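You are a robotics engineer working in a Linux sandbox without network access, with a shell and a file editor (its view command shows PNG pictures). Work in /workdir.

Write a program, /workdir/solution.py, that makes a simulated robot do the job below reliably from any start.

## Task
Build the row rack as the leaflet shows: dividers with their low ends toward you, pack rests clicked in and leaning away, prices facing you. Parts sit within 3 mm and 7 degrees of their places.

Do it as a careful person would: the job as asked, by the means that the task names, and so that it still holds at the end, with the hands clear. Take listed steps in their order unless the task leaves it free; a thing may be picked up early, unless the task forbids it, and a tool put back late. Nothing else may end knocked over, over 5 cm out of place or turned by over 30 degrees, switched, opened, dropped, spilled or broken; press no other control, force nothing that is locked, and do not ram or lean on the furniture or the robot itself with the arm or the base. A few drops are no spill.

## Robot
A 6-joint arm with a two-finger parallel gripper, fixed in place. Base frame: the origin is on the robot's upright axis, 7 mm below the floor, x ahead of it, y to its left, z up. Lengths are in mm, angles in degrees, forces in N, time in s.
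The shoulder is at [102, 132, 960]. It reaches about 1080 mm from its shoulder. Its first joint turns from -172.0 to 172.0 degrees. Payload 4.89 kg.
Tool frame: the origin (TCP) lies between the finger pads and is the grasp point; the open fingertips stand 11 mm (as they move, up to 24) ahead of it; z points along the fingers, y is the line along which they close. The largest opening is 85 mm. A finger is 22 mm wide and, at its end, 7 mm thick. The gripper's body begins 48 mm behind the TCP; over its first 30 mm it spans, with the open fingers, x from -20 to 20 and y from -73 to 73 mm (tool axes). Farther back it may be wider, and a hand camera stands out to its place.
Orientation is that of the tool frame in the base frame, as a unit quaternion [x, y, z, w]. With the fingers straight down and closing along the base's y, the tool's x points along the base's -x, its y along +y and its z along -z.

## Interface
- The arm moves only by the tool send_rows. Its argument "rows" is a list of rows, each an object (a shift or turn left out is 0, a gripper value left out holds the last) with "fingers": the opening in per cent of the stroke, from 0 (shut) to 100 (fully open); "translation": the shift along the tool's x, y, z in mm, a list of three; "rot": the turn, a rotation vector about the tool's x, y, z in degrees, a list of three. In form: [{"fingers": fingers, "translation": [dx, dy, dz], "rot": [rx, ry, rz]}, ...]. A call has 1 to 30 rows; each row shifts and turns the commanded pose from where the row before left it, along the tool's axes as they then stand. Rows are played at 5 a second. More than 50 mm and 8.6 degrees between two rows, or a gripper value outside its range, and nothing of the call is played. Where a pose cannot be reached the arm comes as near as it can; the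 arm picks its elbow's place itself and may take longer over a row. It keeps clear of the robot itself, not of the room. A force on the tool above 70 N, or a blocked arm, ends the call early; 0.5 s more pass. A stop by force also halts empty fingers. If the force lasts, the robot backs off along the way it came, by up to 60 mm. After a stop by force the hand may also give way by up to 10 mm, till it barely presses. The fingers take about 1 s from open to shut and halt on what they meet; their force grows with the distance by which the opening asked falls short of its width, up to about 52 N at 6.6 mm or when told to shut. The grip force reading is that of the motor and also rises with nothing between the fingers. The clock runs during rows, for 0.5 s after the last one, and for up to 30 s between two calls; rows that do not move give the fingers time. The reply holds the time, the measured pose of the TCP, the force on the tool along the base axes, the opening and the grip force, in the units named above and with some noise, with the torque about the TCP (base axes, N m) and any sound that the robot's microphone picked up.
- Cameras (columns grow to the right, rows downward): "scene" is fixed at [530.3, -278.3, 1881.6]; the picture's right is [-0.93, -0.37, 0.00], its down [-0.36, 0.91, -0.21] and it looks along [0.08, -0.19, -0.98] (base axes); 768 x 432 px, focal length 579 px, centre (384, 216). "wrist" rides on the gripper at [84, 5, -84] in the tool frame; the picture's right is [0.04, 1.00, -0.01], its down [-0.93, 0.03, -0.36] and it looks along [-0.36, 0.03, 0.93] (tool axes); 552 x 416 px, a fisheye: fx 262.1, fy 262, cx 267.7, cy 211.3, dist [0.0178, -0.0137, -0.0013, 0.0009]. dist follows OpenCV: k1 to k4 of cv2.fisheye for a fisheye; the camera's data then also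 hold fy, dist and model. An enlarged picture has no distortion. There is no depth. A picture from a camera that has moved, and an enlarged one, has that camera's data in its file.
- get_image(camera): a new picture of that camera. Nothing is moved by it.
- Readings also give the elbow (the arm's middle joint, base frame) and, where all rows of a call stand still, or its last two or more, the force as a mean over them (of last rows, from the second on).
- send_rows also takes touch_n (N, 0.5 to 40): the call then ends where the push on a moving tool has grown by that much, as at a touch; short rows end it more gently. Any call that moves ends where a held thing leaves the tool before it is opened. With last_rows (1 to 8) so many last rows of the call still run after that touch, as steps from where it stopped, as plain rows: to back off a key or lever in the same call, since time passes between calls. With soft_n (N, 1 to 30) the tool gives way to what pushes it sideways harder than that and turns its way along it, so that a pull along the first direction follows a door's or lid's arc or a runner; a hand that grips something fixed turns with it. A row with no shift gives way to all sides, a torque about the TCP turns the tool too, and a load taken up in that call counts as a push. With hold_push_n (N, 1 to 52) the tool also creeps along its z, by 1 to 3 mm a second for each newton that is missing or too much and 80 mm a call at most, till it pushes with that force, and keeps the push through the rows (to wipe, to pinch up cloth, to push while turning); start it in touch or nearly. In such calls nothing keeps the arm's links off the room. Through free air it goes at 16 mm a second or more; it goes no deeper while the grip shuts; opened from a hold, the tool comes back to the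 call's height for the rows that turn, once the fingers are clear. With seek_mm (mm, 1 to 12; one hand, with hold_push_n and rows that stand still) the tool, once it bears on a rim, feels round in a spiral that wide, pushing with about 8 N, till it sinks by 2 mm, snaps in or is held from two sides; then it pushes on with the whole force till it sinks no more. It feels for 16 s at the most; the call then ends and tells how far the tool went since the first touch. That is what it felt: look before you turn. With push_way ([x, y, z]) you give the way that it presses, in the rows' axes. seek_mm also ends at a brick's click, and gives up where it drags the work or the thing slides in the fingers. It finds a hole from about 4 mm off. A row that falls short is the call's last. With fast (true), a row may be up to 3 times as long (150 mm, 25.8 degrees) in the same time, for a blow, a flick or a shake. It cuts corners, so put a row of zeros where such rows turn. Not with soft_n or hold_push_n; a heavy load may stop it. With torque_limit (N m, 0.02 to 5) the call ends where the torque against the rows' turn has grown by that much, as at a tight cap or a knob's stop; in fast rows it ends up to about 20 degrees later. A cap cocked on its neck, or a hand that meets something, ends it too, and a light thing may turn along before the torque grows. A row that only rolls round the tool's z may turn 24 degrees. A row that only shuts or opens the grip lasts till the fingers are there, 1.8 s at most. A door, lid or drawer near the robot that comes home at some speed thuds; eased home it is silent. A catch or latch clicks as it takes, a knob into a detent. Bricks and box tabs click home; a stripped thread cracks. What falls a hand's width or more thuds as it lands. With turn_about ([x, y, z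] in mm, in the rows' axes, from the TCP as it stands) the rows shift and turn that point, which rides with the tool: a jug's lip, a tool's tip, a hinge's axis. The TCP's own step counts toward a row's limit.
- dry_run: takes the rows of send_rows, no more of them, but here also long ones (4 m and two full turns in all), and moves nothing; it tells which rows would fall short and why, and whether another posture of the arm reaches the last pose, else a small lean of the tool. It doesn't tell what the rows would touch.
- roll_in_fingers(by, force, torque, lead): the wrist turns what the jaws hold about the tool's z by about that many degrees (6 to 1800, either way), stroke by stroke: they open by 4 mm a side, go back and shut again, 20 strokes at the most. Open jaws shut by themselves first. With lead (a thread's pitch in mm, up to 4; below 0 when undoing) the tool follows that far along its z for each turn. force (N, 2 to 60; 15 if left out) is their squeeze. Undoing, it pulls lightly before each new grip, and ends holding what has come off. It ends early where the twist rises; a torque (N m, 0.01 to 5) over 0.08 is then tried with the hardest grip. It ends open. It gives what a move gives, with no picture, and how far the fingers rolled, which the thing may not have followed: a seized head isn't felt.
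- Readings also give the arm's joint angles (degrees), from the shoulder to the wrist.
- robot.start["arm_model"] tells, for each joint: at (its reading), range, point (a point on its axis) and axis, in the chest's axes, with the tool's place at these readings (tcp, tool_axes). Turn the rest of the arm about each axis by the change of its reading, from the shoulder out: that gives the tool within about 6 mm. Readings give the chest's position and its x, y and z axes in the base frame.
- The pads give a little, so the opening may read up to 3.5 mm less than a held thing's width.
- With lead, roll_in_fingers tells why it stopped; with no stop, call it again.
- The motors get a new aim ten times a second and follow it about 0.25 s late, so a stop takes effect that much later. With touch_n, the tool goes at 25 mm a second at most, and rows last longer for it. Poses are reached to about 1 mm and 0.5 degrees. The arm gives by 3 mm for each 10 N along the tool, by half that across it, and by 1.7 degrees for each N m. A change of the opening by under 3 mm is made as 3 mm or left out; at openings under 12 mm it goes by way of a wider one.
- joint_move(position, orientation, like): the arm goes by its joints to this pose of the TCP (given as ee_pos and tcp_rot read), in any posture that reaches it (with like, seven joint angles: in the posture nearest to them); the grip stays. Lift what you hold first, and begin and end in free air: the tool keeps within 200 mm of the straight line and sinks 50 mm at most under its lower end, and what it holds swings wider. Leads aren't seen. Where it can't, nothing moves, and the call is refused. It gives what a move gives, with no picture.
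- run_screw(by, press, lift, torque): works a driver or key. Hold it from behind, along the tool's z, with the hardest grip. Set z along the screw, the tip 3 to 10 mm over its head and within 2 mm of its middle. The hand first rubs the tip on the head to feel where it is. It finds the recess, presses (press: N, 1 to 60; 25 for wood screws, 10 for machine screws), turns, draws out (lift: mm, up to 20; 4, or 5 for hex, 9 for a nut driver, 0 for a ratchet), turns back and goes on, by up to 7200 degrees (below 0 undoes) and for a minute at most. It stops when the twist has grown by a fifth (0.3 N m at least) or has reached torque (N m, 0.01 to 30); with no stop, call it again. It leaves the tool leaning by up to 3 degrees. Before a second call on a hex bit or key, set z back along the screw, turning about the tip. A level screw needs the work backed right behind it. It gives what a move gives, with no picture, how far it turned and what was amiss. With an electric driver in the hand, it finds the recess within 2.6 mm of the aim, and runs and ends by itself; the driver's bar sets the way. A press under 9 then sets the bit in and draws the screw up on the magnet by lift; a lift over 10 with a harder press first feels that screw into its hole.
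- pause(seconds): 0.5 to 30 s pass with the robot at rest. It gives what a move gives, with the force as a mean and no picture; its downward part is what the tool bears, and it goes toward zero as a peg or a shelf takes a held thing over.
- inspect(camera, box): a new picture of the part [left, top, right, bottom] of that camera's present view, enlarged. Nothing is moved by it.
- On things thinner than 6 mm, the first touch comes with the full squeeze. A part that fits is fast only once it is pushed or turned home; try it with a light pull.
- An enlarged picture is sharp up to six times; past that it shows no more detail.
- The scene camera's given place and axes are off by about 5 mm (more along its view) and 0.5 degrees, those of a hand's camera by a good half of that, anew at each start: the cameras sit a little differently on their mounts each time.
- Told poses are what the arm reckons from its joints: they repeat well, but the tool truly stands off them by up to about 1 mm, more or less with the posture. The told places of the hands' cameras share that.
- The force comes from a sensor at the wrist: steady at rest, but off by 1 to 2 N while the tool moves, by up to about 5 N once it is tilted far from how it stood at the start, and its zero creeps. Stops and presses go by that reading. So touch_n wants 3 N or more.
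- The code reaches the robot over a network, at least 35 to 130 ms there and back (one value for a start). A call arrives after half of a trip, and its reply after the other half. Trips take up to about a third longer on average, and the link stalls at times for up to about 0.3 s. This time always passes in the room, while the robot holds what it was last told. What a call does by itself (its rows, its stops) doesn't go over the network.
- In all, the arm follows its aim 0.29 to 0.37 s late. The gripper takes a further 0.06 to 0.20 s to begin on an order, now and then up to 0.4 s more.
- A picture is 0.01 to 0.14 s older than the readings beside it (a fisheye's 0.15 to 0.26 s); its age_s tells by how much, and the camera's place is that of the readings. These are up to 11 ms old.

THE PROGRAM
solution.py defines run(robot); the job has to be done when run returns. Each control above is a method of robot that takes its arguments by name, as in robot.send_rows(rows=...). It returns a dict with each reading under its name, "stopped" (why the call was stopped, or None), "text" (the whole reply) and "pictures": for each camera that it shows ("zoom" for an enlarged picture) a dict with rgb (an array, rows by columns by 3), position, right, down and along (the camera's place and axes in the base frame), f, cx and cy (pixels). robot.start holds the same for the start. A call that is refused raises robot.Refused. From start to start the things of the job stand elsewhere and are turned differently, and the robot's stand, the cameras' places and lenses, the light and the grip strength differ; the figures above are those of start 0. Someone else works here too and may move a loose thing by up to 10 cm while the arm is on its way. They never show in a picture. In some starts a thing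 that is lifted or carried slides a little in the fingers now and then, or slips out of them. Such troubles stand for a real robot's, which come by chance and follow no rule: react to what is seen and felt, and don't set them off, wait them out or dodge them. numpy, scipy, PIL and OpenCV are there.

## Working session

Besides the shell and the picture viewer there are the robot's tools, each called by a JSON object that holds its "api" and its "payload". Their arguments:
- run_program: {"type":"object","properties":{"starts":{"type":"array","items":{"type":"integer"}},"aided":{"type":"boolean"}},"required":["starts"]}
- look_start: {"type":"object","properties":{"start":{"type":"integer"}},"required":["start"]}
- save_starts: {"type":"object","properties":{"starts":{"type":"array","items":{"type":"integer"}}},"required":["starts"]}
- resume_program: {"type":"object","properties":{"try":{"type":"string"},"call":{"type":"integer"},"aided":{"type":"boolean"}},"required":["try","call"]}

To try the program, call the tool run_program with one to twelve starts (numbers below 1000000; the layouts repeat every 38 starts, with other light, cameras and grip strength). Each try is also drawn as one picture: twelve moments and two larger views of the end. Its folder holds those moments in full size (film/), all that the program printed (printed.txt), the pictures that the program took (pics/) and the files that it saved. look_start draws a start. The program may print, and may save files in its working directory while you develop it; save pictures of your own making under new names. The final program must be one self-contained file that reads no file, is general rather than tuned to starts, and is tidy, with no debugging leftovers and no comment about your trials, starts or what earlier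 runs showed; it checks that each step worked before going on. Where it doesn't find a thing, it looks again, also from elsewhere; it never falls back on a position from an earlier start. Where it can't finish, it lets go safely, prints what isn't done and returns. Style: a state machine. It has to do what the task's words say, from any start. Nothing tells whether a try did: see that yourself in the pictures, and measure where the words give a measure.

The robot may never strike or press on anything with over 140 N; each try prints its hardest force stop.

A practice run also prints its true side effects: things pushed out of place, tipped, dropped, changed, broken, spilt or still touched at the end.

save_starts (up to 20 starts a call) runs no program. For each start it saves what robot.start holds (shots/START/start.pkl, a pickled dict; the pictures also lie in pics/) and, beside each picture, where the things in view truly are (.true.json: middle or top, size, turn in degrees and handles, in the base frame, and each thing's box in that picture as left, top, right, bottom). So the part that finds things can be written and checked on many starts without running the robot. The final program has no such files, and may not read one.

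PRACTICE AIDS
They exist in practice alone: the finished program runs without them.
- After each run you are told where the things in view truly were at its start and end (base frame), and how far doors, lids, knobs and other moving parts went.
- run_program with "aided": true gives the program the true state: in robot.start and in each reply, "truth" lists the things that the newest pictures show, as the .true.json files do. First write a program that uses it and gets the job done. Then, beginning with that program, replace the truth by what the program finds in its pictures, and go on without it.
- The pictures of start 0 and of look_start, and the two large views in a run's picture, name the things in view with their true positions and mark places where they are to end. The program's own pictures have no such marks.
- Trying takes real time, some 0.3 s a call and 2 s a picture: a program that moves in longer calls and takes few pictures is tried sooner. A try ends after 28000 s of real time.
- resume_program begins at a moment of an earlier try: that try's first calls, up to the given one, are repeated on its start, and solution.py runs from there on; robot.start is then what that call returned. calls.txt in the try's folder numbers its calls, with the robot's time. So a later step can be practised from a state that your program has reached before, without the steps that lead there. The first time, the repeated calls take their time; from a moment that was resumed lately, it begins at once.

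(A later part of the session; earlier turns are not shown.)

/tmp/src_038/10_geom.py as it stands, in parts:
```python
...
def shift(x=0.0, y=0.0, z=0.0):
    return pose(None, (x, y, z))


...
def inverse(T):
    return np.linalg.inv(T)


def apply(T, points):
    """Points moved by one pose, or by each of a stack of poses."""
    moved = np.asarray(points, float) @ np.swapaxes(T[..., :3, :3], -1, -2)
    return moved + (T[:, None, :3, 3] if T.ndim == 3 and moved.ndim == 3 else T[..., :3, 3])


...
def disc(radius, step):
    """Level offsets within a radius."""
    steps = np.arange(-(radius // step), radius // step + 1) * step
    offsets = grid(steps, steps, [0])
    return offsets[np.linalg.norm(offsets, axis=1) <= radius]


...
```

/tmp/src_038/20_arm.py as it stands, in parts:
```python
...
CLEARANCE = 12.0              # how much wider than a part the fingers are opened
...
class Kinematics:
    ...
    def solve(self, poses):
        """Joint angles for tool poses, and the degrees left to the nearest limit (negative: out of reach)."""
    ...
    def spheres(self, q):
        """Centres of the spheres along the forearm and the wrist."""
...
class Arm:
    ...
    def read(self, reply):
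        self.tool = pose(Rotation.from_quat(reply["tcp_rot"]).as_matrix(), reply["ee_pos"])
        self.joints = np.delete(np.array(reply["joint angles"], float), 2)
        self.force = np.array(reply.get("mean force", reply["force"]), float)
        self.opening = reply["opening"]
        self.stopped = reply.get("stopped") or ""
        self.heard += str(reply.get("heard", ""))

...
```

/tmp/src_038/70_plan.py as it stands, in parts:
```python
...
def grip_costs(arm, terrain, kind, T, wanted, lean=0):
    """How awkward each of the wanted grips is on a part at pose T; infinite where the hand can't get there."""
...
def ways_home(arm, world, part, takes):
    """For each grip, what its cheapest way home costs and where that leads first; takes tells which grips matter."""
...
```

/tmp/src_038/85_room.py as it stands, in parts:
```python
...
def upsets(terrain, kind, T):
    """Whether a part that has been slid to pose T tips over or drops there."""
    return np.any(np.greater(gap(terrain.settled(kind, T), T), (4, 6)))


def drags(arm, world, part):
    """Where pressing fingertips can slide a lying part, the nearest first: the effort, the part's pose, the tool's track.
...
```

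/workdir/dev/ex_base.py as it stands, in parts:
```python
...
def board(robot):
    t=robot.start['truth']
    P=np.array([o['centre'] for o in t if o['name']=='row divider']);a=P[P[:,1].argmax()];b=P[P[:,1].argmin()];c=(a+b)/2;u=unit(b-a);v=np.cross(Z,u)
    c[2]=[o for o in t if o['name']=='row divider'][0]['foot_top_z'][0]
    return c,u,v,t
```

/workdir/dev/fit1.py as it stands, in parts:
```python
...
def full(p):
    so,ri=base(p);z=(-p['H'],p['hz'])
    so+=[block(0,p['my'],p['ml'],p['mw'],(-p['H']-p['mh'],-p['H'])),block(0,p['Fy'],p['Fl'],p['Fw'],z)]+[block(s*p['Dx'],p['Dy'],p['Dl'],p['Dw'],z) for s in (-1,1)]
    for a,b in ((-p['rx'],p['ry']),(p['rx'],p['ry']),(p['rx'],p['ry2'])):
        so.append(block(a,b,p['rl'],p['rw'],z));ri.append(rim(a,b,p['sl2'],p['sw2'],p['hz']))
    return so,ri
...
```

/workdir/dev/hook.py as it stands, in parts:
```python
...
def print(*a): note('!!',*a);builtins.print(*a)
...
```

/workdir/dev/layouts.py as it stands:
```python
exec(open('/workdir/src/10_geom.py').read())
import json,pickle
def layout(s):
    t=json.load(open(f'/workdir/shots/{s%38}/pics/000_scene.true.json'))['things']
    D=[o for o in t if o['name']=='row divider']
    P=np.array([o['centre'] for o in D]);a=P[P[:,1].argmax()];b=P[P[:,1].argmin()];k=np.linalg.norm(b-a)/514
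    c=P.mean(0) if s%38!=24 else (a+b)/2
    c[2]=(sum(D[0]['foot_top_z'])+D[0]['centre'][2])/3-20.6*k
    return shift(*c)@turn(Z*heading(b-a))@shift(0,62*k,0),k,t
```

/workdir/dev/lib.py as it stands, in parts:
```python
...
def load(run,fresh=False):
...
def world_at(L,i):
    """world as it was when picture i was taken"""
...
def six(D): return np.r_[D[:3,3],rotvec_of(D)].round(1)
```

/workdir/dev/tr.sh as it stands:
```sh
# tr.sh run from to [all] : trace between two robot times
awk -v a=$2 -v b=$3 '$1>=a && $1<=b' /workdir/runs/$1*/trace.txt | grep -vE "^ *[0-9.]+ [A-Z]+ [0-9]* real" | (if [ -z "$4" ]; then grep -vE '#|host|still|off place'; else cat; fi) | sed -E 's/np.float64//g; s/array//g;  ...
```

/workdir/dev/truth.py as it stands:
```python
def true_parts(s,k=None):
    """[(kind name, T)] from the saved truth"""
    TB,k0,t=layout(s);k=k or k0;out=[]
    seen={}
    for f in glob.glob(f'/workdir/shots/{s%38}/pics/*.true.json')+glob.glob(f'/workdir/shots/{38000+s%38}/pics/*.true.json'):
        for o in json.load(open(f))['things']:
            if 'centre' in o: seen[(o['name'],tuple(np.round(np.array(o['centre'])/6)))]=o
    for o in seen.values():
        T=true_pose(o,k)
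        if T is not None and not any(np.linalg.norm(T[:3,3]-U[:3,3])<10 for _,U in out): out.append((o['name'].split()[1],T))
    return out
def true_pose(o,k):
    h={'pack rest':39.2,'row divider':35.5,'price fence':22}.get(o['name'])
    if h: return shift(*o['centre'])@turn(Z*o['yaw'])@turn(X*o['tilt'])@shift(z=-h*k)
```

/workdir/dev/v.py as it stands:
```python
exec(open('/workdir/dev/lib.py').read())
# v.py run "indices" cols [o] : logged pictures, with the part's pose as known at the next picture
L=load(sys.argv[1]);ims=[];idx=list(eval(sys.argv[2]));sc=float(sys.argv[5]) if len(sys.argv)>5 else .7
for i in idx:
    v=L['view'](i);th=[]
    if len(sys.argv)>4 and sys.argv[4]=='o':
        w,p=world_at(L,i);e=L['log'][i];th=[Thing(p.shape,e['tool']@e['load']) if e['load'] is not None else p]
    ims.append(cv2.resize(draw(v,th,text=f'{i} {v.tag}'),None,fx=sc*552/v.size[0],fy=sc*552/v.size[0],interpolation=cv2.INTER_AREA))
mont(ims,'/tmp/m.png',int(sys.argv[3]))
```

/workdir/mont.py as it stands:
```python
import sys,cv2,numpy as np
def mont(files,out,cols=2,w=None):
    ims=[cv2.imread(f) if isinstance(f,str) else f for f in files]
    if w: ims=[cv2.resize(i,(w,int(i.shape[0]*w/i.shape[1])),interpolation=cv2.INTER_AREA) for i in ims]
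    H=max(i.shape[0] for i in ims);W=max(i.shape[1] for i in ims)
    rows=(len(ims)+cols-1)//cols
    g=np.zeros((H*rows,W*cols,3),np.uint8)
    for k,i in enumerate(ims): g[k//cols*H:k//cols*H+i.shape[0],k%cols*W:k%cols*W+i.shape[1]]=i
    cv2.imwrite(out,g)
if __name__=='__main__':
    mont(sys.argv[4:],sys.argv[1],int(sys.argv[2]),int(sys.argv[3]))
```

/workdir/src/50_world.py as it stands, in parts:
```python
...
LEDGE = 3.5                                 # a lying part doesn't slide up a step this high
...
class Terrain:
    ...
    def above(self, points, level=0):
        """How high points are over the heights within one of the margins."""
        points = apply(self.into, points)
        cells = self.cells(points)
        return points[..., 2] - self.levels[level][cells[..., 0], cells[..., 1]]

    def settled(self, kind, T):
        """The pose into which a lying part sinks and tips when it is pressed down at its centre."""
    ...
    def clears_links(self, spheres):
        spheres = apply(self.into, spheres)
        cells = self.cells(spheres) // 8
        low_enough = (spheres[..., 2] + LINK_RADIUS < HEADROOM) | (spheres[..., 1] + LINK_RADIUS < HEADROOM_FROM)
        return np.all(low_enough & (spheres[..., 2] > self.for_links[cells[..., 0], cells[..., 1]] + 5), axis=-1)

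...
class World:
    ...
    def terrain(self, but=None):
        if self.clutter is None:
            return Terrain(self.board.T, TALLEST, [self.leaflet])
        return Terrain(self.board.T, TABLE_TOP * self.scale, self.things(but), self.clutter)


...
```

```bash
cd /workdir && sed -e "s/    k=w.parts.index(p);w=world_at.*$/    p.T=pickle.load(open('\/tmp\/T009.pkl','rb'));t=w.terrain(p);B=inverse(w.board.T)/" dev/t_drag.py > /tmp/t_d9.py && timeout 570 python /tmp/t_d9.py 038_start114009:134; sh dev/tr.sh 038_start114007 100 900 | cut -c1-150 | grep -v "match 0.[0-6]" | head -70
```

```text
038_start114009:134 divider 460 centre [-52.92  29.61   1.51] normal [0.03 0.01 1.  ] settle (np.float64(0.7632898286068146), np.float64(1.9946896774481104))
  hop inf None 0s
  drag None 3s
 150.6 hues [-142.83 53.27 124.13]
 150.6 match 0.92 [2, 4, 6, 8] [-263.1 -63.3 -13.4 2.6 2.1 89.9] 
 150.6 match 0.95 [2, 4, 6, 8] [-214.6 -64. -13.2 0.5 0.5 90.3] 
 150.6 match 0.83 [2, 4, 6, 8] [215.3 -62.4 -13.8 1.5 1. 89.8] 
 150.6 match 0.88 [2, 4, 6, 8] [264.3 -62.9 -13.9 -2. -2. 89.6] 
 150.6 match 0.93 [2, 4, 6, 8] [ -0.3 -146.3 -14.6 -0.3 0.1 0. ] 
 150.6 match 0.87 [2, 4, 6, 8] [ 121.1 -145.7 -15. 3.9 0.2 -0.1] 
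 150.6 match 0.76 [2, 4, 6, 8] [315.6 146.5 -5.5 81.7 -73.7 -49.4] 
 150.6 match 0.82 [2, 4, 6, 8] [338.1 -55.9 -5.8 109. -4.7 -3.8] 
 150.6 match 0.83 [2, 4, 6, 8] [-355.6 116.7 -6.9 96.9 40.6 40.3] 
 150.6 match 0.83 [2, 4, 6, 8] [-355.6 116.7 -6.9 96.9 40.6 40.3] 
 150.6 match 0.82 [2, 4, 6, 8] [337.9 -56.4 -5.8 109.6 -4.7 -3.4] 
 150.6 match 0.76 [2, 4, 6, 8] [315.6 146.5 -5.5 81.7 -73.7 -49.4] 
 193.8 match 0.88 [59, 60, 61] [-355.5 115.4 -5.4 96.7 41.3 39.9] 
 193.8 plan 1 grip 20 w 34 cost 2 tilt 5 -> stop [ 13. -245. -6.] tilt 8 5.4s
 209.0 took [ 0.4 0. 1.4 0. -0. 0. ]
 214.9 load 0.84 63 in tool [-1.2 0. 1.4 -0. 1.2 0.1]
 219.5 lower True [ 0.3 1.7 -1. -0. 0.2 -0.1]
 233.0 match 0.89 [64, 65, 66] [ 12.3 -244.5 -5.5 82.9 82.8 59.4] 
 233.0 plan 10 grip 107 w 34 cost 25 tilt 63 -> stop [103. 19. -10.] tilt 45 0.6s
 248.8 took [ 0.6 0. -0.2 0. -0. 0. ]
 258.4 load 0.89 69 in tool [-0.6 0.1 -0.2 -0. 2.4 0.1]
 264.4 lower True [ 0.1 0.5 1.8 -0.2 -0.3 0. ]
 277.8 match 0.92 [70, 71, 72] [102.3 18.3 -8.3 -0.1 -0.3 179.6] 
 277.8 plan 0 grip 643 w 34 cost 0 tilt 0 -> home [103. 19. -10.] tilt 0 0.3s
 291.1 took [0.3 0. 0.1 0. 0. 0. ]
 298.0 load 0.90 75 in tool [-0.1 -0.2 -0.4 0.1 0.3 -0. ]
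 304.0 lower True [ 0.5 0.6 1.4 -0. -0.3 -0.1]
 311.8 click True
 323.9 match 0.94 [76, 77, 78] [102.7 17.8 -9.3 0.1 0.2 -0.6] 
 336.4 match 0.91 [79, 80, 81] [338.1 -55.9 -4.9 109.6 -4.8 -3.7] 
 336.4 drag None 162.7s
 336.4 !! PLAN: there is no way to take the pack rest home
 374.8 match 0.94 [82, 83, 84] [338. -55.8 -4.9 109.6 -4.6 -4. ] 
 374.8 drag None 162.8s
 374.8 !! PLAN: there is no way to take the pack rest home
 416.5 match 0.89 [85, 86, 87] [315.2 145.6 -3.6 80.5 -76.1 -48.5] 
 416.5 drag (25, ([281.5, 139.3, 32.3]), ([316.5, 69.3, 23.7]), (-18.0)) 139.2s
 507.0 match 0.72 [91, 94, 97] [ 347. 53.5 -5.2 27.8 -135.4 -95.4] 
 546.7 match 0.92 [100, 101, 102] [ 347.4 54. -5.2 27.1 -135. -94.9] 
 546.7 drag (25, ([334.4, 85.2, 29. ]), ([309.4, 40.2, 23.8]), (48.0)) 131.6s
 678.2 match 0.86 [115, 116, 117] [ 344.1 7.2 -4.9 22.5 -137.5 -96.9] 
 678.2 drag None 66.4s
 678.2 !! PLAN: there is no way to take the pack rest home
 719.6 match 0.90 [118, 119, 120] [ 344.1 7.4 -4.6 22.2 -137.7 -96.6] 
 719.6 drag None 66.7s
 719.6 !! PLAN: there is no way to take the pack rest home
 759.0 match 0.91 [121, 122, 123] [337.9 -55.8 -5.1 109.5 -5.4 -2.8] 
 759.0 drag None 66.0s
 759.0 !! PLAN: there is no way to take the pack rest home
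 800.0 match 0.89 [124, 125, 126] [ 344.1 7.4 -5. 22.3 -137.8 -96.7] 
 800.0 drag None 65.4s
 800.0 !! PLAN: there is no way to take the pack rest home
 844.2 match 0.94 [127, 128, 129] [-262.6 -63.8 -13.7 1.9 2. 89.9] 
 844.2 plan 0 grip 15 w 4 cost 0 tilt 2 -> home [-155. 3. -10.] tilt 0 0.7s
 859.5 took [-0.6 0. 0.1 0. -0.2 0. ]
 870.0 lower True [-0.3 0. -0. -0.1 0. 0.1]
 882.9 match 0.92 [132, 133, 134] [-155.2 1.9 -9.8 -0. -0.2 89.9] 
 895.4 match 0.96 [135, 136, 137] [-214. -64.3 -13.6 0.1 0.1 90. ] 
 895.4 plan 0 grip 15 w 4 cost 0 tilt 0 -> home [-52. 3. -10.] tilt 0 0.7s
```

View /tmp/m.png

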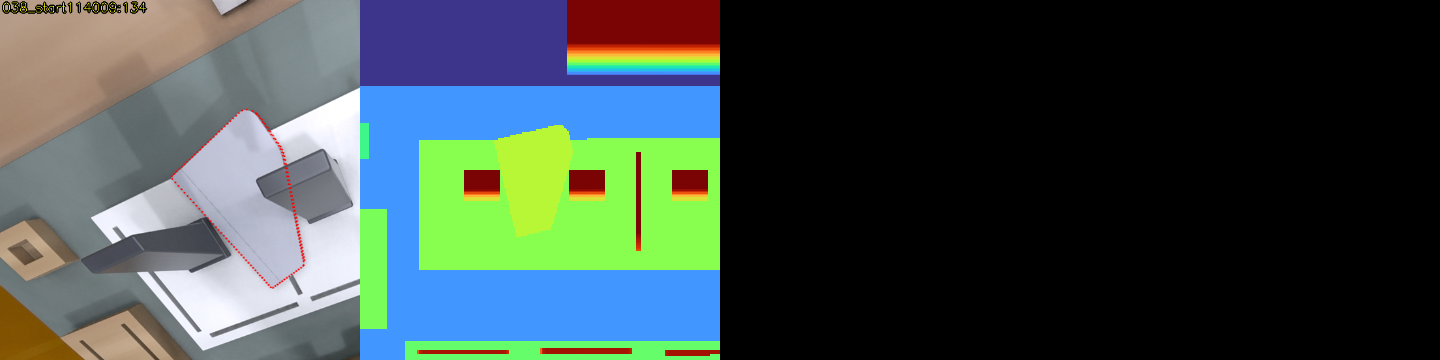

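```bash
cd /workdir && cat > /tmp/t_d.py <<'EOF'
exec(open('/workdir/dev/lib.py').read())
L=load('038_start114009');arm=L['arm'];w,p=world_at(L,134);L['view'](134);p.T=pickle.load(open('/tmp/T009.pkl','rb'));t=w.terrain(p);B=inverse(w.board.T)
p.T=t.settled(p.kind,p.T)
onward = ways_home(arm, w, p, np.full(len(p.kind.grips), 1e6))[0]
print(np.isfinite(onward).sum(),np.isfinite(onward[p.kind.by_edges]).sum())
for n,(e,T,tr) in enumerate(drags(arm,w,p)):
    if n<40: print(e,apply(B@T,p.kind.centre),six(T@inverse(p.T))[5],grip_costs(arm,t,p.kind,T,np.isfinite(onward)).min(),np.sum(t.above(apply(T, p.kind.bulk), 1) < -LEDGE))
    else: break
for dy in range(0,45,5):
    T=w.board.T@shift(y=dy)@B@p.T
    print(dy,np.sum(t.above(apply(T, p.kind.bulk), 1) < -LEDGE),np.sum(t.above(apply(T, p.kind.bulk), 0) < -LEDGE),grip_costs(arm,t,p.kind,T,np.isfinite(onward)).min(),upsets(t,p.kind,T))
EOF
python /tmp/t_d.py
```

```text
277 25
1.011383576223352 [-52.92  34.61   1.86] -0.0 inf 0
2.026258437123829 [-52.92  39.61   1.86] 0.0 inf 0
3.011383576223352 [-52.92  34.61   1.86] -6.0 inf 0
3.011383576223352 [-52.92  34.61   1.86] 6.0 inf 0
3.026258437123829 [-47.92  39.61   1.86] -0.0 inf 0
3.041414631679345 [-52.92  44.61   1.87] -0.0 inf 0
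4.026258437123829 [-52.92  39.61   1.86] -6.0 inf 0
4.026258437123829 [-52.92  39.61   1.86] 6.0 inf 0
4.041328400595717 [-47.92  44.61   1.87] -0.0 inf 0
4.056311132005476 [-52.92  49.61   1.87] 0.0 inf 0
5.026258437123829 [-47.92  39.61   1.86] -6.0 inf 0
5.041414631679345 [-52.92  44.61   1.87] -6.0 inf 0
5.041414631679345 [-52.92  44.61   1.87] 6.0 inf 0
5.056246952199217 [-47.92  49.61   1.87] 0.0 inf 0
5.065467135370113 [-57.92  49.61   1.87] -0.0 inf 0
6.026258437123829 [-52.92  39.61   1.86] -12.0 inf 0
6.026258437123829 [-52.92  39.61   1.86] 12.0 inf 0
6.041328400595717 [-47.92  44.61   1.87] -6.0 inf 0
6.041328400595717 [-47.92  44.61   1.87] 6.0 inf 0
6.056311132005476 [-52.92  49.61   1.87] -6.0 inf 0
6.056311132005476 [-52.92  49.61   1.87] 6.0 inf 0
6.070908205958631 [-47.92  54.61   1.88] 0.0 inf 0
7.041414631679345 [-52.92  44.61   1.87] -12.0 inf 0
7.041414631679345 [-52.92  44.61   1.87] 12.0 inf 0
7.056246952199217 [-47.92  49.61   1.87] -6.0 inf 0
7.056246952199217 [-47.92  49.61   1.87] 6.0 inf 0
7.065467135370113 [-57.92  49.61   1.87] 6.0 inf 0
8.026258437123829 [-52.92  39.61   1.86] 18.0 inf 0
8.041328400595717 [-47.92  44.61   1.87] -12.0 inf 0
8.056311132005476 [-52.92  49.61   1.87] -12.0 inf 0
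8.056311132005476 [-52.92  49.61   1.87] 12.0 inf 0
8.07090820595863 [-47.92  54.61   1.88] -6.0 inf 0
8.07090820595863 [-47.92  54.61   1.88] 6.0 inf 0
9.041414631679345 [-52.92  44.61   1.87] 18.0 inf 0
9.056246952199217 [-47.92  49.61   1.87] -12.0 inf 0
9.065467135370113 [-57.92  49.61   1.87] 12.0 inf 0
10.041328400595717 [-47.92  44.61   1.87] -18.0 inf 0
10.07090820595863 [-47.92  54.61   1.88] -12.0 inf 0
11.056246952199217 [-47.92  49.61   1.87] -18.0 inf 0
11.065467135370113 [-57.92  49.61   1.87] 18.0 inf 0
0 0 0 inf False
5 0 0 inf False
10 0 0 inf False
15 0 0 inf False
20 0 0 inf False
25 0 0 inf False
30 0 0 inf False
35 0 0 inf False
40 0 0 inf True
```

```bash
cd /workdir && cat >> /tmp/t_d.py <<'EOF'
print('-----')
k=p.kind
for dy in (0,15,30):
  T=w.board.T@shift(y=dy)@B@p.T
  for g in np.flatnonzero(k.by_edges):
    tool=T@k.grips[g]
    if tool[2,2]>0: continue
    hand=arm.hand(k.widths[g],k.widths[g]+CLEARANCE);poses=np.array([shift(z=d)@tool for d in (0,20,60)])
    q,sp=arm.kinematics.solve(poses)
    print(dy,g,(B@tool)[:3,2],(B@tool)[:3,0],'spare',sp.min().round(),t.clears_links(arm.kinematics.spheres(q)).all(),'fing %.0f body %.0f'%(t.above(apply(tool,hand.finger_points),0).min(),t.above(apply(tool,hand.body_points),3).min()),hand.body_points[t.above(apply(tool,hand.body_points),3).argmin()],np.isfinite(onward[g]))
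EOF
python /tmp/t_d.py | sed -n '/-----/,$p' | awk 'NR==1 || $1!=15'; cat src/20_arm.py
```

```text
-----
0 434 [ 0.17 -0.72 -0.67] [ 0.15 -0.65  0.74] spare -14.0 True fing -55 body 34 [  0.    41.5  -21.72] False
0 435 [ 0.17 -0.72 -0.67] [-0.15  0.65 -0.74] spare -14.0 True fing -55 body 19 [105.  -14.3 -76.8] False
0 436 [ 0.15 -0.63 -0.77] [ 0.17 -0.75  0.64] spare -14.0 True fing -59 body 28 [-13.    41.5  -21.72] False
0 437 [ 0.15 -0.63 -0.77] [-0.17  0.75 -0.64] spare -14.0 True fing -59 body 28 [ 13.   -41.5  -21.72] False
0 438 [ 0.12 -0.52 -0.85] [ 0.19 -0.83  0.53] spare -14.0 True fing -61 body -22 [ 19.5   41.5  -21.72] False
0 439 [ 0.12 -0.52 -0.85] [-0.19  0.83 -0.53] spare -14.0 True fing -61 body -22 [-19.5  -41.5  -21.72] False
0 440 [ 0.09 -0.4  -0.91] [ 0.21 -0.89  0.41] spare -14.0 True fing -64 body -26 [ 13.    41.5  -21.72] False
0 441 [ 0.09 -0.4  -0.91] [-0.21  0.89 -0.41] spare -14.0 True fing -64 body -26 [-13.   -41.5  -21.72] False
0 442 [ 0.06 -0.27 -0.96] [ 0.22 -0.94  0.27] spare -14.0 True fing -66 body -27 [ 13.    41.5  -21.72] False
0 443 [ 0.06 -0.27 -0.96] [-0.22  0.94 -0.27] spare -14.0 True fing -66 body -27 [-13.   -41.5  -21.72] False
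0 444 [ 0.03 -0.13 -0.99] [ 0.22 -0.96  0.14] spare -14.0 True fing -68 body -31 [  0.    41.5  -21.72] False
0 445 [ 0.03 -0.13 -0.99] [-0.22  0.96 -0.14] spare -14.0 True fing -68 body -31 [  0.   -41.5  -21.72] False
0 446 [-0.  0. -1.] [ 0.23 -0.97 -0.  ] spare -14.0 True fing -68 body -33 [ 19.5   41.5  -21.72] False
0 447 [-0.  0. -1.] [-0.23  0.97  0.  ] spare -14.0 True fing -68 body -33 [-19.5  -41.5  -21.72] False
0 448 [-0.03  0.14 -0.99] [ 0.22 -0.96 -0.14] spare 14.0 True fing 1 body -34 [ 19.5   41.5  -21.72] False
0 449 [-0.03  0.14 -0.99] [-0.22  0.96  0.14] spare -7.0 True fing 1 body -34 [-19.5  -41.5  -21.72] False
0 450 [-0.06  0.27 -0.96] [ 0.22 -0.94 -0.28] spare 30.0 True fing -34 body -36 [ 19.5   41.5  -21.72] False
0 451 [-0.06  0.27 -0.96] [-0.22  0.94  0.28] spare -7.0 True fing -34 body -36 [-19.5  -41.5  -21.72] False
0 452 [-0.09  0.4  -0.91] [ 0.21 -0.89 -0.41] spare 41.0 True fing -46 body -39 [ 19.5   41.5  -21.72] False
0 453 [-0.09  0.4  -0.91] [-0.21  0.89  0.41] spare -7.0 True fing -46 body -39 [-19.5  -41.5  -21.72] False
0 454 [-0.12  0.52 -0.85] [ 0.19 -0.83 -0.53] spare 48.0 True fing -51 body -43 [ 19.5   41.5  -21.72] False
0 455 [-0.12  0.52 -0.85] [-0.19  0.83  0.53] spare -7.0 True fing -51 body -43 [-19.5  -41.5  -21.72] False
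0 456 [-0.15  0.63 -0.77] [ 0.17 -0.75 -0.64] spare 48.0 True fing -56 body -47 [ 19.5  -41.5  -21.72] False
0 457 [-0.15  0.63 -0.77] [-0.17  0.75  0.64] spare -7.0 True fing -56 body -47 [-19.5   41.5  -21.72] False
0 458 [-0.17  0.72 -0.67] [ 0.15 -0.65 -0.74] spare 46.0 True fing -60 body -51 [ 19.5  -41.5  -21.72] False
0 459 [-0.17  0.72 -0.67] [-0.15  0.65  0.74] spare -7.0 True fing -60 body -51 [-19.5   41.5  -21.72] False
30 434 [ 0.17 -0.72 -0.67] [ 0.15 -0.65  0.74] spare -14.0 True fing 16 body -1835 [ -45.7    0.  -269. ] False
30 435 [ 0.17 -0.72 -0.67] [-0.15  0.65 -0.74] spare -14.0 True fing 16 body -1835 [  45.7    0.  -269. ] False
30 436 [ 0.15 -0.63 -0.77] [ 0.17 -0.75  0.64] spare -14.0 True fing 11 body 13 [-19.5 -68.  -85. ] False
30 437 [ 0.15 -0.63 -0.77] [-0.17  0.75 -0.64] spare -14.0 True fing 11 body 13 [ 19.5  68.  -85. ] False
30 438 [ 0.12 -0.52 -0.85] [ 0.19 -0.83  0.53] spare -14.0 True fing 9 body 40 [-19.5 -68.  -85. ] False
30 439 [ 0.12 -0.52 -0.85] [-0.19  0.83 -0.53] spare -14.0 True fing 9 body 40 [ 19.5  68.  -85. ] False
30 440 [ 0.09 -0.4  -0.91] [ 0.21 -0.89  0.41] spare -14.0 True fing 6 body 44 [ 13.    41.5  -21.72] False
30 441 [ 0.09 -0.4  -0.91] [-0.21  0.89 -0.41] spare -14.0 True fing 6 body 44 [-13.   -41.5  -21.72] False
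30 442 [ 0.06 -0.27 -0.96] [ 0.22 -0.94  0.27] spare -14.0 True fing 4 body 43 [ 13.    41.5  -21.72] False
30 443 [ 0.06 -0.27 -0.96] [-0.22  0.94 -0.27] spare -14.0 True fing 4 body 43 [-13.   -41.5  -21.72] False
30 444 [ 0.03 -0.13 -0.99] [ 0.22 -0.96  0.14] spare -14.0 True fing 3 body 39 [  0.    41.5  -21.72] False
30 445 [ 0.03 -0.13 -0.99] [-0.22  0.96 -0.14] spare -14.0 True fing 3 body 39 [  0.   -41.5  -21.72] False
30 446 [-0.  0. -1.] [ 0.23 -0.97 -0.  ] spare -14.0 True fing 2 body 31 [ 67.5 -14.3 -76.8] False
30 447 [-0.  0. -1.] [-0.23  0.97  0.  ] spare -14.0 True fing 2 body 38 [-19.5  -41.5  -21.72] False
30 448 [-0.03  0.14 -0.99] [ 0.22 -0.96 -0.14] spare -14.0 True fing 18 body 27 [ 67.5 -14.3 -76.8] False
30 449 [-0.03  0.14 -0.99] [-0.22  0.96  0.14] spare -14.0 True fing 18 body 36 [-19.5  -41.5  -21.72] False
30 450 [-0.06  0.27 -0.96] [ 0.22 -0.94 -0.28] spare 18.0 True fing 18 body 7 [ 43. -35. -74.] False
30 451 [-0.06  0.27 -0.96] [-0.22  0.94  0.28] spare -7.0 True fing 18 body 7 [-43.  35. -74.] False
30 452 [-0.09  0.4  -0.91] [ 0.21 -0.89 -0.41] spare 31.0 True fing 18 body -18 [ 43. -28. -56.] False
30 453 [-0.09  0.4  -0.91] [-0.21  0.89  0.41] spare -7.0 True fing 18 body -18 [-43.  28. -56.] False
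30 454 [-0.12  0.52 -0.85] [ 0.19 -0.83 -0.53] spare 40.0 True fing 18 body -32 [ 19.5   57.06 -34.44] False
30 455 [-0.12  0.52 -0.85] [-0.19  0.83  0.53] spare -7.0 True fing 18 body -32 [-19.5  -57.06 -34.44] False
30 456 [-0.15  0.63 -0.77] [ 0.17 -0.75 -0.64] spare 44.0 True fing 14 body -43 [ 19.5   55.5  -27.21] False
30 457 [-0.15  0.63 -0.77] [-0.17  0.75  0.64] spare -7.0 True fing 14 body -43 [-19.5  -55.5  -27.21] False
30 458 [-0.17  0.72 -0.67] [ 0.15 -0.65 -0.74] spare 43.0 True fing -33 body -49 [ 19.5   52.5  -24.97] False
30 459 [-0.17  0.72 -0.67] [-0.15  0.65  0.74] spare -7.0 True fing -33 body -49 [-19.5  -52.5  -24.97] False


# --------------------------------------------------------------------------- the arm and the hand

STROKE = 85.0                 # largest opening of the fingers
PAD = 22.0                    # width of a finger
CLEARANCE = 12.0              # how much wider than a part the fingers are opened
ROW_MM, ROW_DEG = 40.0, 7.5   # longest step of one row
LINK_RADIUS = 62.0            # spheres of this size wrap the forearm and the wrist
STAND = (92, 215, -174)       # the front top corner of the robot's stand, from its first joint
GIVE = (0.2, 0.2, 0.45)       # how far the arm gives along the tool's axes, in mm for each newton
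STILL = {"translation": [0, 0, 0]}


class Kinematics:
    """Closed-form kinematics of the six-joint arm, elbow up, for stacks of poses; lengths from the arm model."""

    def __init__(self, start):
        model = start["arm_model"]
        points = np.delete(np.array(model["point"], float), 2, axis=0) + start["chest position"]
        axes = unit(np.delete(np.array(model["axis"], float), 2, axis=0))
        tcp = np.array(model["tcp"]) + start["chest position"]
        self.origin = points[0]
        self.upper, self.fore = (np.linalg.norm(np.cross(points[i + 1] - points[i], axes[1])) for i in (1, 2))
        self.side = (points[4] - self.origin) @ axes[1]
        self.link = abs((tcp - points[4]) @ axes[4])
        self.tool = (tcp - points[4]) @ axes[5]
        self.low, self.high = np.delete(np.array(model["range"], float), 2, axis=0).T + [[2.5], [-2.5]]
        self.low[::2], self.high[::2] = (-102, 14, 18), (102, 157, 162)   # facing ahead, neither stretched nor folded

    @staticmethod
    def _axes(q1, pitch):
        out = np.cos(q1)[:, None] * X + np.sin(q1)[:, None] * Y
        return out, np.cross(Z, out), out * np.cos(pitch)[:, None] - Z * np.sin(pitch)[:, None]

    def _links(self, q):
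        q1, q2, q3, q4 = np.radians(q[:, :4]).T
        out, across, link = self._axes(q1, q2 + q3 - q4)
        elbow = self.origin + self.upper * (out * np.sin(q2)[:, None] + Z * np.cos(q2)[:, None])
        wrist = elbow + self.fore * (out * np.sin(q2 + q3)[:, None] + Z * np.cos(q2 + q3)[:, None])
        return elbow, wrist, across, link

    def forward(self, q):
        _, wrist, across, link = self._links(q)
        q5, q6 = np.radians(q[:, 4:]).T[..., None]
        z = across * np.cos(q5) - np.cross(link, across) * np.sin(q5)
        x = -link * np.cos(q6) - np.cross(z, link) * np.sin(q6)
        tcp = wrist + self.side * across + self.link * link + self.tool * z
        return np.array([frame(*row) for row in zip(x, z, tcp)])

    def solve(self, poses):
        """Joint angles for tool poses, and the degrees left to the nearest limit (negative: out of reach)."""
        x, y, z, tcp = np.moveaxis(poses[:, :3], 2, 0)
        centre = tcp - self.tool * z - self.origin
        radius = np.maximum(np.hypot(centre[:, 0], centre[:, 1]), self.side)
        q1 = np.arctan2(centre[:, 1], centre[:, 0]) - np.arcsin(self.side / radius)
        pitch = np.arctan2(-z[:, 0] * np.cos(q1) - z[:, 1] * np.sin(q1), -z[:, 2])
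        out, across, link = self._axes(q1, pitch)
        wrist = centre - self.link * link - self.side * across
        far, up = dot(wrist, out), wrist[:, 2]
        bend = np.clip((far ** 2 + up ** 2 - self.upper ** 2 - self.fore ** 2) / (2 * self.upper * self.fore), -1, 1)
        q3 = np.arccos(bend)
        q2 = np.arctan2(far, up) - np.arctan2(self.fore * np.sin(q3), self.upper + self.fore * bend)
        q5, q6 = np.arccos(np.clip(dot(z, across), -1, 1)), np.arctan2(dot(y, link), -dot(x, link))
        q = np.degrees(np.column_stack([q1, q2, q3, q2 + q3 - pitch, q5, q6]))
        off_stand = [np.linalg.norm(np.maximum(np.column_stack([p[:, 0], np.abs(p[:, 1]), p[:, 2]]) - STAND, 0), axis=1)
                     for p in (wrist, centre, tcp - self.origin)]
        off_forearm = np.maximum(225 - q[:, 3], 138 - q[:, 4])
        off_wrist = 144 + 20 * np.sin(q6 - np.radians(53)) ** 2 - q[:, 4]
        off_body = np.minimum(np.min(off_stand, axis=0) - 88, far - 160) / 3
        return q, np.min([*(q - self.low).T, *(self.high - q).T, off_forearm, off_wrist, off_body], axis=0)

    def spheres(self, q):
        """Centres of the spheres along the forearm and the wrist."""
        elbow, wrist, across, link = self._links(q)
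        centres = [elbow + t * (wrist - elbow) for t in np.linspace(0, 1, 7)]
        centres += [wrist + 0.5 * self.side * across]
        centres += [wrist + self.side * across + t * self.link * link for t in (0, 0.5, 1)]
        return np.stack(centres, axis=1)


def tip_ahead(opening):
    """How far the fingertips stand ahead of the TCP."""
    return np.sqrt(57.15 ** 2 - (opening / 2 - 5.3) ** 2) - 32.6


class Hand:
    """The gripper's outline in the tool frame, with the fingers anywhere between two openings."""

    def __init__(self, camera, narrow, wide):
        def fingers(profile):
            return [[(s * x, side * (opening / 2 + y), tip_ahead(opening) - back)
                     for opening in (narrow, wide) for x, y, back in profile for s in (-1, 1)] for side in (-1, 1)]

        pads = fingers([(11, 0, 0), (11, 7, 0), (11, 0, 38), (11, 7, 38)])
        backs = fingers([(7.5, 7, 5), (7.5, 13, 11), (7.5, 7, 50), (7.5, 31, 45), (7.5, 33, 52)])
        links = fingers([(19.5, 0, 41), (19.5, 5, 37), (19.5, 13, 38), (13.5, 32, 45), (19.5, 0, 52)])
        links = [np.vstack([link, grid((-19.5, 19.5), (side * 8, side * 68), [-85])])
                 for link, side in zip(links, (-1, 1))]
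        ring = np.radians(np.arange(0, 360, 22.5))
        body = [[(r * np.cos(a), r * np.sin(a), z) for a in ring for r, z in ((43, -80), (43, -190), (46, -290))],
                np.vstack([block(0, 0, 60, 50, [-48]), block(0, 0, 86, 70, [-56, -80])]),
                grid((-55, -30), (-14, 14), (-115, -74)),
                grid((30, camera[0] + 24), (camera[1] - 17, camera[1] + 17), (camera[2] - 30, camera[2] + 9))]
        self.shape = Shape(pads + backs + links + body, spacing=50)
        near, far = Shape(pads + backs, spacing=4), Shape(links + body, spacing=14)
        self.finger_points, self.body_points = (np.vstack([s.points, s.corners]) for s in (near, far))


class Arm:
    """Sends the tool along poses and keeps the newest readings."""

    def __init__(self, robot):
        self.robot = robot
        self.kinematics = Kinematics(robot.start)
        self.heard = ""
        self.read(robot.start)
        self.aim, self.doubt = self.tool, 0.0   # the commanded pose, and how little it is to be trusted
        self.bad_poses = []                     # where the hand has failed to take or to put a part
        self.camera = inverse(self.tool) @ camera_pose(robot.start["pictures"]["wrist"])
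        self._hand = functools.lru_cache(None)(functools.partial(Hand, self.camera[:3, 3]))

    def hand(self, narrow, wide=None):
        return self._hand(round(narrow), round(narrow if wide is None else wide))

    def read(self, reply):
        self.tool = pose(Rotation.from_quat(reply["tcp_rot"]).as_matrix(), reply["ee_pos"])
        self.joints = np.delete(np.array(reply["joint angles"], float), 2)
        self.force = np.array(reply.get("mean force", reply["force"]), float)
        self.opening = reply["opening"]
        self.stopped = reply.get("stopped") or ""
        self.heard += str(reply.get("heard", ""))

    def send(self, rows, **options):
        try:
            reply = self.robot.send_rows(rows=rows, **options)
        except self.robot.Refused as refusal:
            raise Trouble(f"a move was refused ({refusal})") from refusal
        self.read(reply)
        if self.stopped or "hold_push_n" in options or "out of reach" in reply["text"]:
            self.aim, self.doubt = self.tool, 1.0
        if "left the tool" in self.stopped:
            raise Dropped("the part slipped out of the fingers")
        if "out of reach" in reply["text"] and "hold_push_n" not in options:
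            raise Trouble("the arm fell short of its aim")
        if self.stopped and not options:
            raise Trouble(f"the arm was {self.stopped}")

    def rows(self, poses):
        steps = [inverse(before) @ after for before, after in zip([self.aim, *poses], poses)]
        return [{"translation": step[:3, 3].tolist(), "rot": rotvec_of(step).tolist()} for step in steps]

    def can_follow(self, poses):
        return "fall short" not in self.robot.dry_run(rows=self.rows(poses[::-1 - len(poses) // 30][::-1]))["text"]

    def follow(self, poses, opening=None, settle=2, **options):
        """Passes through the poses, one row each, and tells whether a touch ended the move."""
        rows = self.rows(poses)
        if opening is not None:
            rows[0]["fingers"] = 100 * min(opening / STROKE, 1.0)
        rows += [STILL] * settle
        for i in range(0, len(rows), 30):
            self.send(rows[i:i + 30], **options)
            if self.stopped:
                return True
            self.aim = poses[:i + 30][-1]
        return False

    def steps(self, start, end, mm=ROW_MM):
        distance, angle = gap(start, end)
        count = int(max(distance / mm, angle / ROW_DEG)) + 1
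        return [blend(start, end, (i + 1) / count) for i in range(count)]

    def line(self, T, mm=15.0, **options):
        return self.follow(self.steps(self.aim, T, mm), **options)

    def nudge(self, offset, mm=15.0, **options):
        return self.line(shift(*offset) @ self.aim, mm, **options)

    def push(self, way, newtons, **options):
        self.send([STILL] * 5, hold_push_n=newtons, push_way=(way @ self.tool[:3, :3]).tolist(), **options)

    def ease(self, free):
        """Backs off till the force is about the one read in free air."""
        for _ in range(4):
            if np.linalg.norm(self.force - free) > 2.5:
                self.nudge(self.tool[:3, :3] @ (GIVE * ((self.force - free) @ self.tool[:3, :3])))

    def settle_aim(self):
        """In free air the tool stands where it is commanded, so its readings correct a doubtful aim."""
        self.aim = blend(self.aim, self.tool, self.doubt)
        self.doubt /= 1 + self.doubt

    def grip(self, opening):
        self.send([{"fingers": 100 * min(opening / STROKE, 1.0)}])
```

```bash
cd /workdir && ls runs/038_start114007 runs/038_start114007/film; grep -il shelf runs/03[278]_start*007/* 2>/dev/null; python - <<'EOF'
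import json
for s in (7,):
    for t in json.load(open(f'/workdir/shots/{s}/pics/000_scene.true.json')):
        print(str(t)[:260])
EOF
```

```text
runs/038_start114007:
calls.txt
film
film.png
log.pkl
pics
pics.bin
printed.txt
solution.py
trace.txt

runs/038_start114007/film:
00_0s.png
01_41s.png
02_95s.png
03_139s.png
04_258s.png
05_471s.png
06_791s.png
07_1033s.png
08_1270s.png
09_1518s.png
10_1870s.png
11_2231s.png
time_s
things
```

```bash
cd /workdir && python - <<'EOF'
import json
for t in json.load(open(f'/workdir/shots/7/pics/000_scene.true.json'))['things']: print(str(t)[:230])
EOF
python dev/v.py 038_start114007 "79,80,81,118,119,120" 3
```

```text
{'name': 'row divider', 'centre': [805.0, -46.0, 791.0], 'size': [97.0, 4.0, 73.0], 'yaw': -36.0, 'tilt': 3, 'foot_top_z': [755.0, 828.0], 'box': [245, 225, 266, 282]}
{'name': 'row divider', 'centre': [777.0, -84.0, 791.0], 'size': [97.0, 4.0, 73.0], 'yaw': -36.0, 'tilt': 0, 'foot_top_z': [755.0, 828.0], 'box': [269, 217, 291, 273]}
{'name': 'row divider', 'centre': [528.0, -433.0, 791.0], 'size': [97.0, 4.0, 73.0], 'yaw': -36.0, 'tilt': 3, 'foot_top_z': [755.0, 828.0], 'box': [481, 142, 501, 182]}
{'name': 'row divider', 'centre': [500.0, -470.0, 791.0], 'size': [97.0, 4.0, 73.0], 'yaw': -36.0, 'tilt': 2, 'foot_top_z': [755.0, 828.0], 'box': [503, 135, 527, 190]}
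{'name': 'price fence', 'centre': [586.0, -209.0, 777.0], 'size': [89.0, 4.0, 45.0], 'yaw': -126.0, 'tilt': 0, 'foot_top_z': [755.0, 799.0], 'box': [381, 238, 427, 260]}
{'name': 'price fence', 'centre': [514.0, -307.0, 777.0], 'size': [89.0, 4.0, 45.0], 'yaw': -126.0, 'tilt': 3, 'foot_top_z': [755.0, 800.0], 'box': [441, 217, 488, 238]}
{'name': 'price fence', 'centre': [703.0, -110.0, 754.0], 'size': [89.0, 4.0, 45.0], 'yaw': -126.0, 'tilt': 90, 'foot_top_z': [752.0, 756.0], 'box': [298, 243, 349, 279]}
{'name': 'pack rest', 'centre': [968.0, -84.0, 755.0], 'size': [35.0, 31.0, 80.0], 'yaw': -76.0, 'tilt': 102, 'foot_top_z': [730.0, 780.0], 'box': [184, 182, 228, 211]}
{'name': 'pack rest', 'centre': [654.0, -600.0, 754.0], 'size': [35.0, 31.0, 80.0], 'yaw': 153.0, 'tilt': 106, 'foot_top_z': [726.0, 782.0], 'box': [458, 65, 498, 98]}
{'name': 'pack rest', 'centre': [433.0, -511.0, 750.0], 'size': [35.0, 31.0, 80.0], 'yaw': -131.0, 'tilt': 110, 'foot_top_z': [722.0, 778.0], 'box': [537, 152, 566, 194]}
{'name': 'thumb nut', 'centre': [355.0, -640.0, 750.0], 'size': [28.0, 28.0, 14.0], 'yaw': 67.0, 'tilt': 180, 'foot_top_z': [743.0, 757.0], 'box': [608, 137, 623, 151]}
```

View /tmp/m.png

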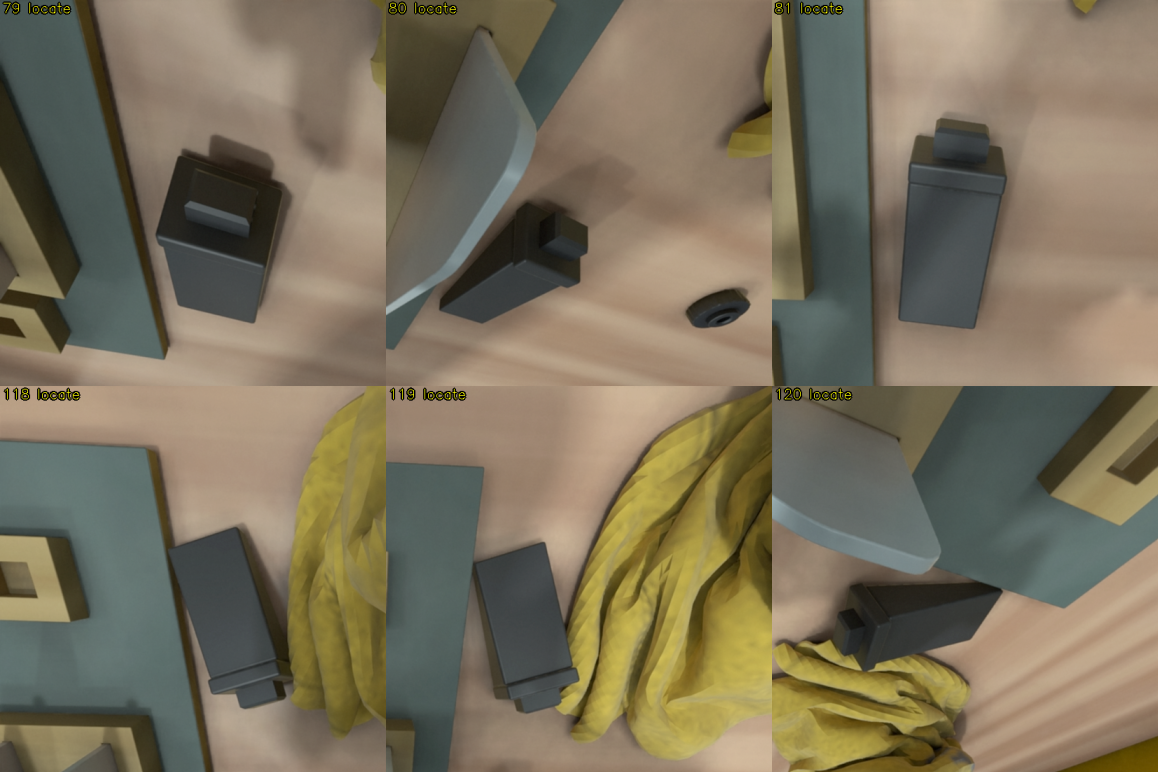

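View /workdir/runs/038_start114007/film.png

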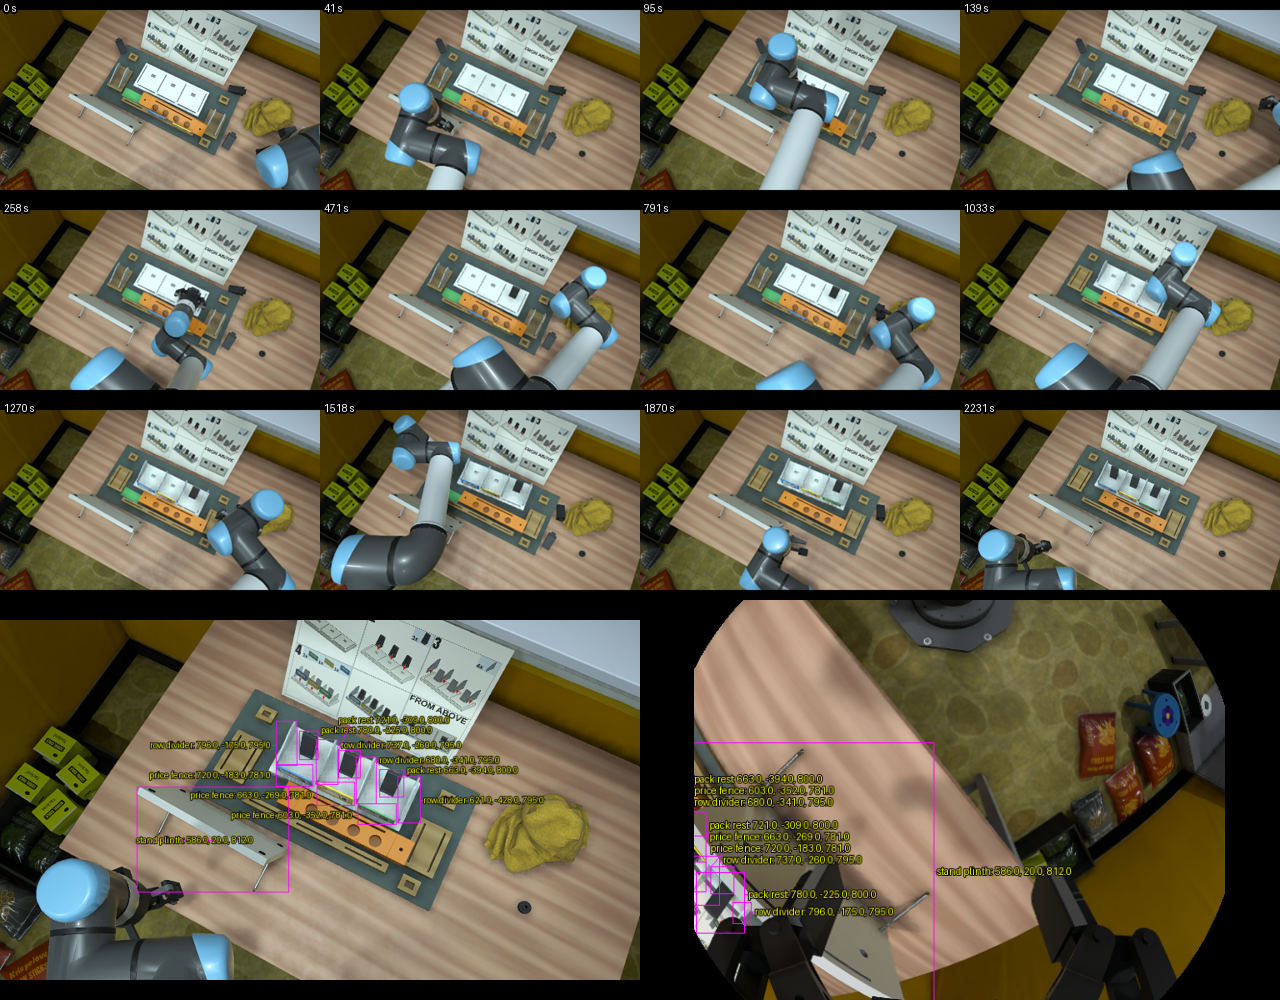

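```bash
cd /workdir && cat > /tmp/t_d.py <<'EOF'
exec(open('/workdir/dev/lib.py').read())
L=load('038_start114007');arm=L['arm'];w,p=world_at(L,82);L['view'](82);t=w.terrain(p);B=inverse(w.board.T)
h=w.terrain().levels[0]
cv2.imwrite('/tmp/m.png',cv2.applyColorMap(np.clip((h.T[::-1]+30)*2,0,255).astype('u1'),cv2.COLORMAP_TURBO))
t0=time.time();onward = ways_home(arm, w, p, np.full(len(p.kind.grips), 1e6))[0]
print(np.isfinite(onward).sum(),time.time()-t0)
tk=grip_costs(arm,t,p.kind,p.T,np.ones(len(onward),bool));print(np.isfinite(tk).sum(),np.isfinite(tk+onward).sum())
for n,(e,T,tr) in enumerate(drags(arm,w,p)):
    if n%15==0: print(round(e),apply(B@T,p.kind.centre),six(T@inverse(p.T))[5],grip_costs(arm,t,p.kind,T,np.isfinite(onward)).min(),any(upsets(t, p.kind, shift(*off) @ T) for off in disc(6, 6)))
    if n>400: break
for dx,dy in ((10,0),(20,0),(0,-30),(0,-60),(0,-100),(20,-100)):
    T=w.board.T@shift(dx,dy)@B@p.T
    print(dx,dy,np.sum(t.above(apply(T, p.kind.bulk), 1) < -LEDGE),grip_costs(arm,t,p.kind,T,np.isfinite(onward)).min(),grip_costs(arm,t,p.kind,T,np.ones(len(onward),bool)).min(),upsets(t,p.kind,T))
EOF
python /tmp/t_d.py
```

```text
353 31.089340209960938
272 0
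1 [330.08 -89.55 -14.94] 0.0 inf False
3 [330.08 -89.55 -14.94] 6.0 inf False
3 [330.08 -79.55 -14.94] -0.0 inf False
4 [355.08 -89.55 -14.94] -0.0 inf False
4 [340.08 -74.55 -14.94] -0.0 inf False
5 [345.08 -84.55 -14.94] 6.0 inf False
5 [ 325.08 -104.55  -14.94] -0.0 inf False
6 [ 330.08 -114.55  -14.94] -0.0 inf False
6 [350.08 -84.55 -14.94] 6.0 inf False
6 [340.08 -84.55 -14.94] -12.0 inf False
6 [340.08 -74.55 -14.94] -6.0 inf False
7 [ 335.08 -104.55  -14.94] 12.0 inf False
7 [360.08 -89.55 -14.94] 6.0 inf False
7 [335.09 -84.55 -14.94] 18.0 inf False
7 [330.08 -79.55 -14.94] 12.0 inf False
7 [335.08 -64.55 -14.94] -6.0 inf False
8 [ 345.08 -109.55  -14.94] 6.0 inf False
8 [370.08 -84.55 -14.94] -0.0 inf False
8 [340.09 -94.55 -14.94] 18.0 inf False
8 [355.08 -79.55 -14.94] 6.0 inf False
8 [355.08 -69.55 -14.94] -0.0 inf False
8 [335.08 -49.55 -14.94] -0.0 inf False
9 [350.08 -99.55 -14.94] 12.0 inf False
9 [380.08 -89.55 -14.94] -0.0 inf False
9 [345.09 -84.55 -14.94] 18.0 inf False
9 [ 325.08 -104.55  -14.94] 12.0 inf False
9 [365.08 -74.55 -14.94] -0.0 inf False
10 0 0 inf 0.07184214073635611 False
20 0 0 inf 0.07184214073635611 False
0 -30 0 inf 0.07184214073635611 False
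0 -60 0 inf 0.07184214073635611 False
0 -100 0 inf 0.07184214073635611 False
20 -100 0 inf 0.07184214073635611 False
```

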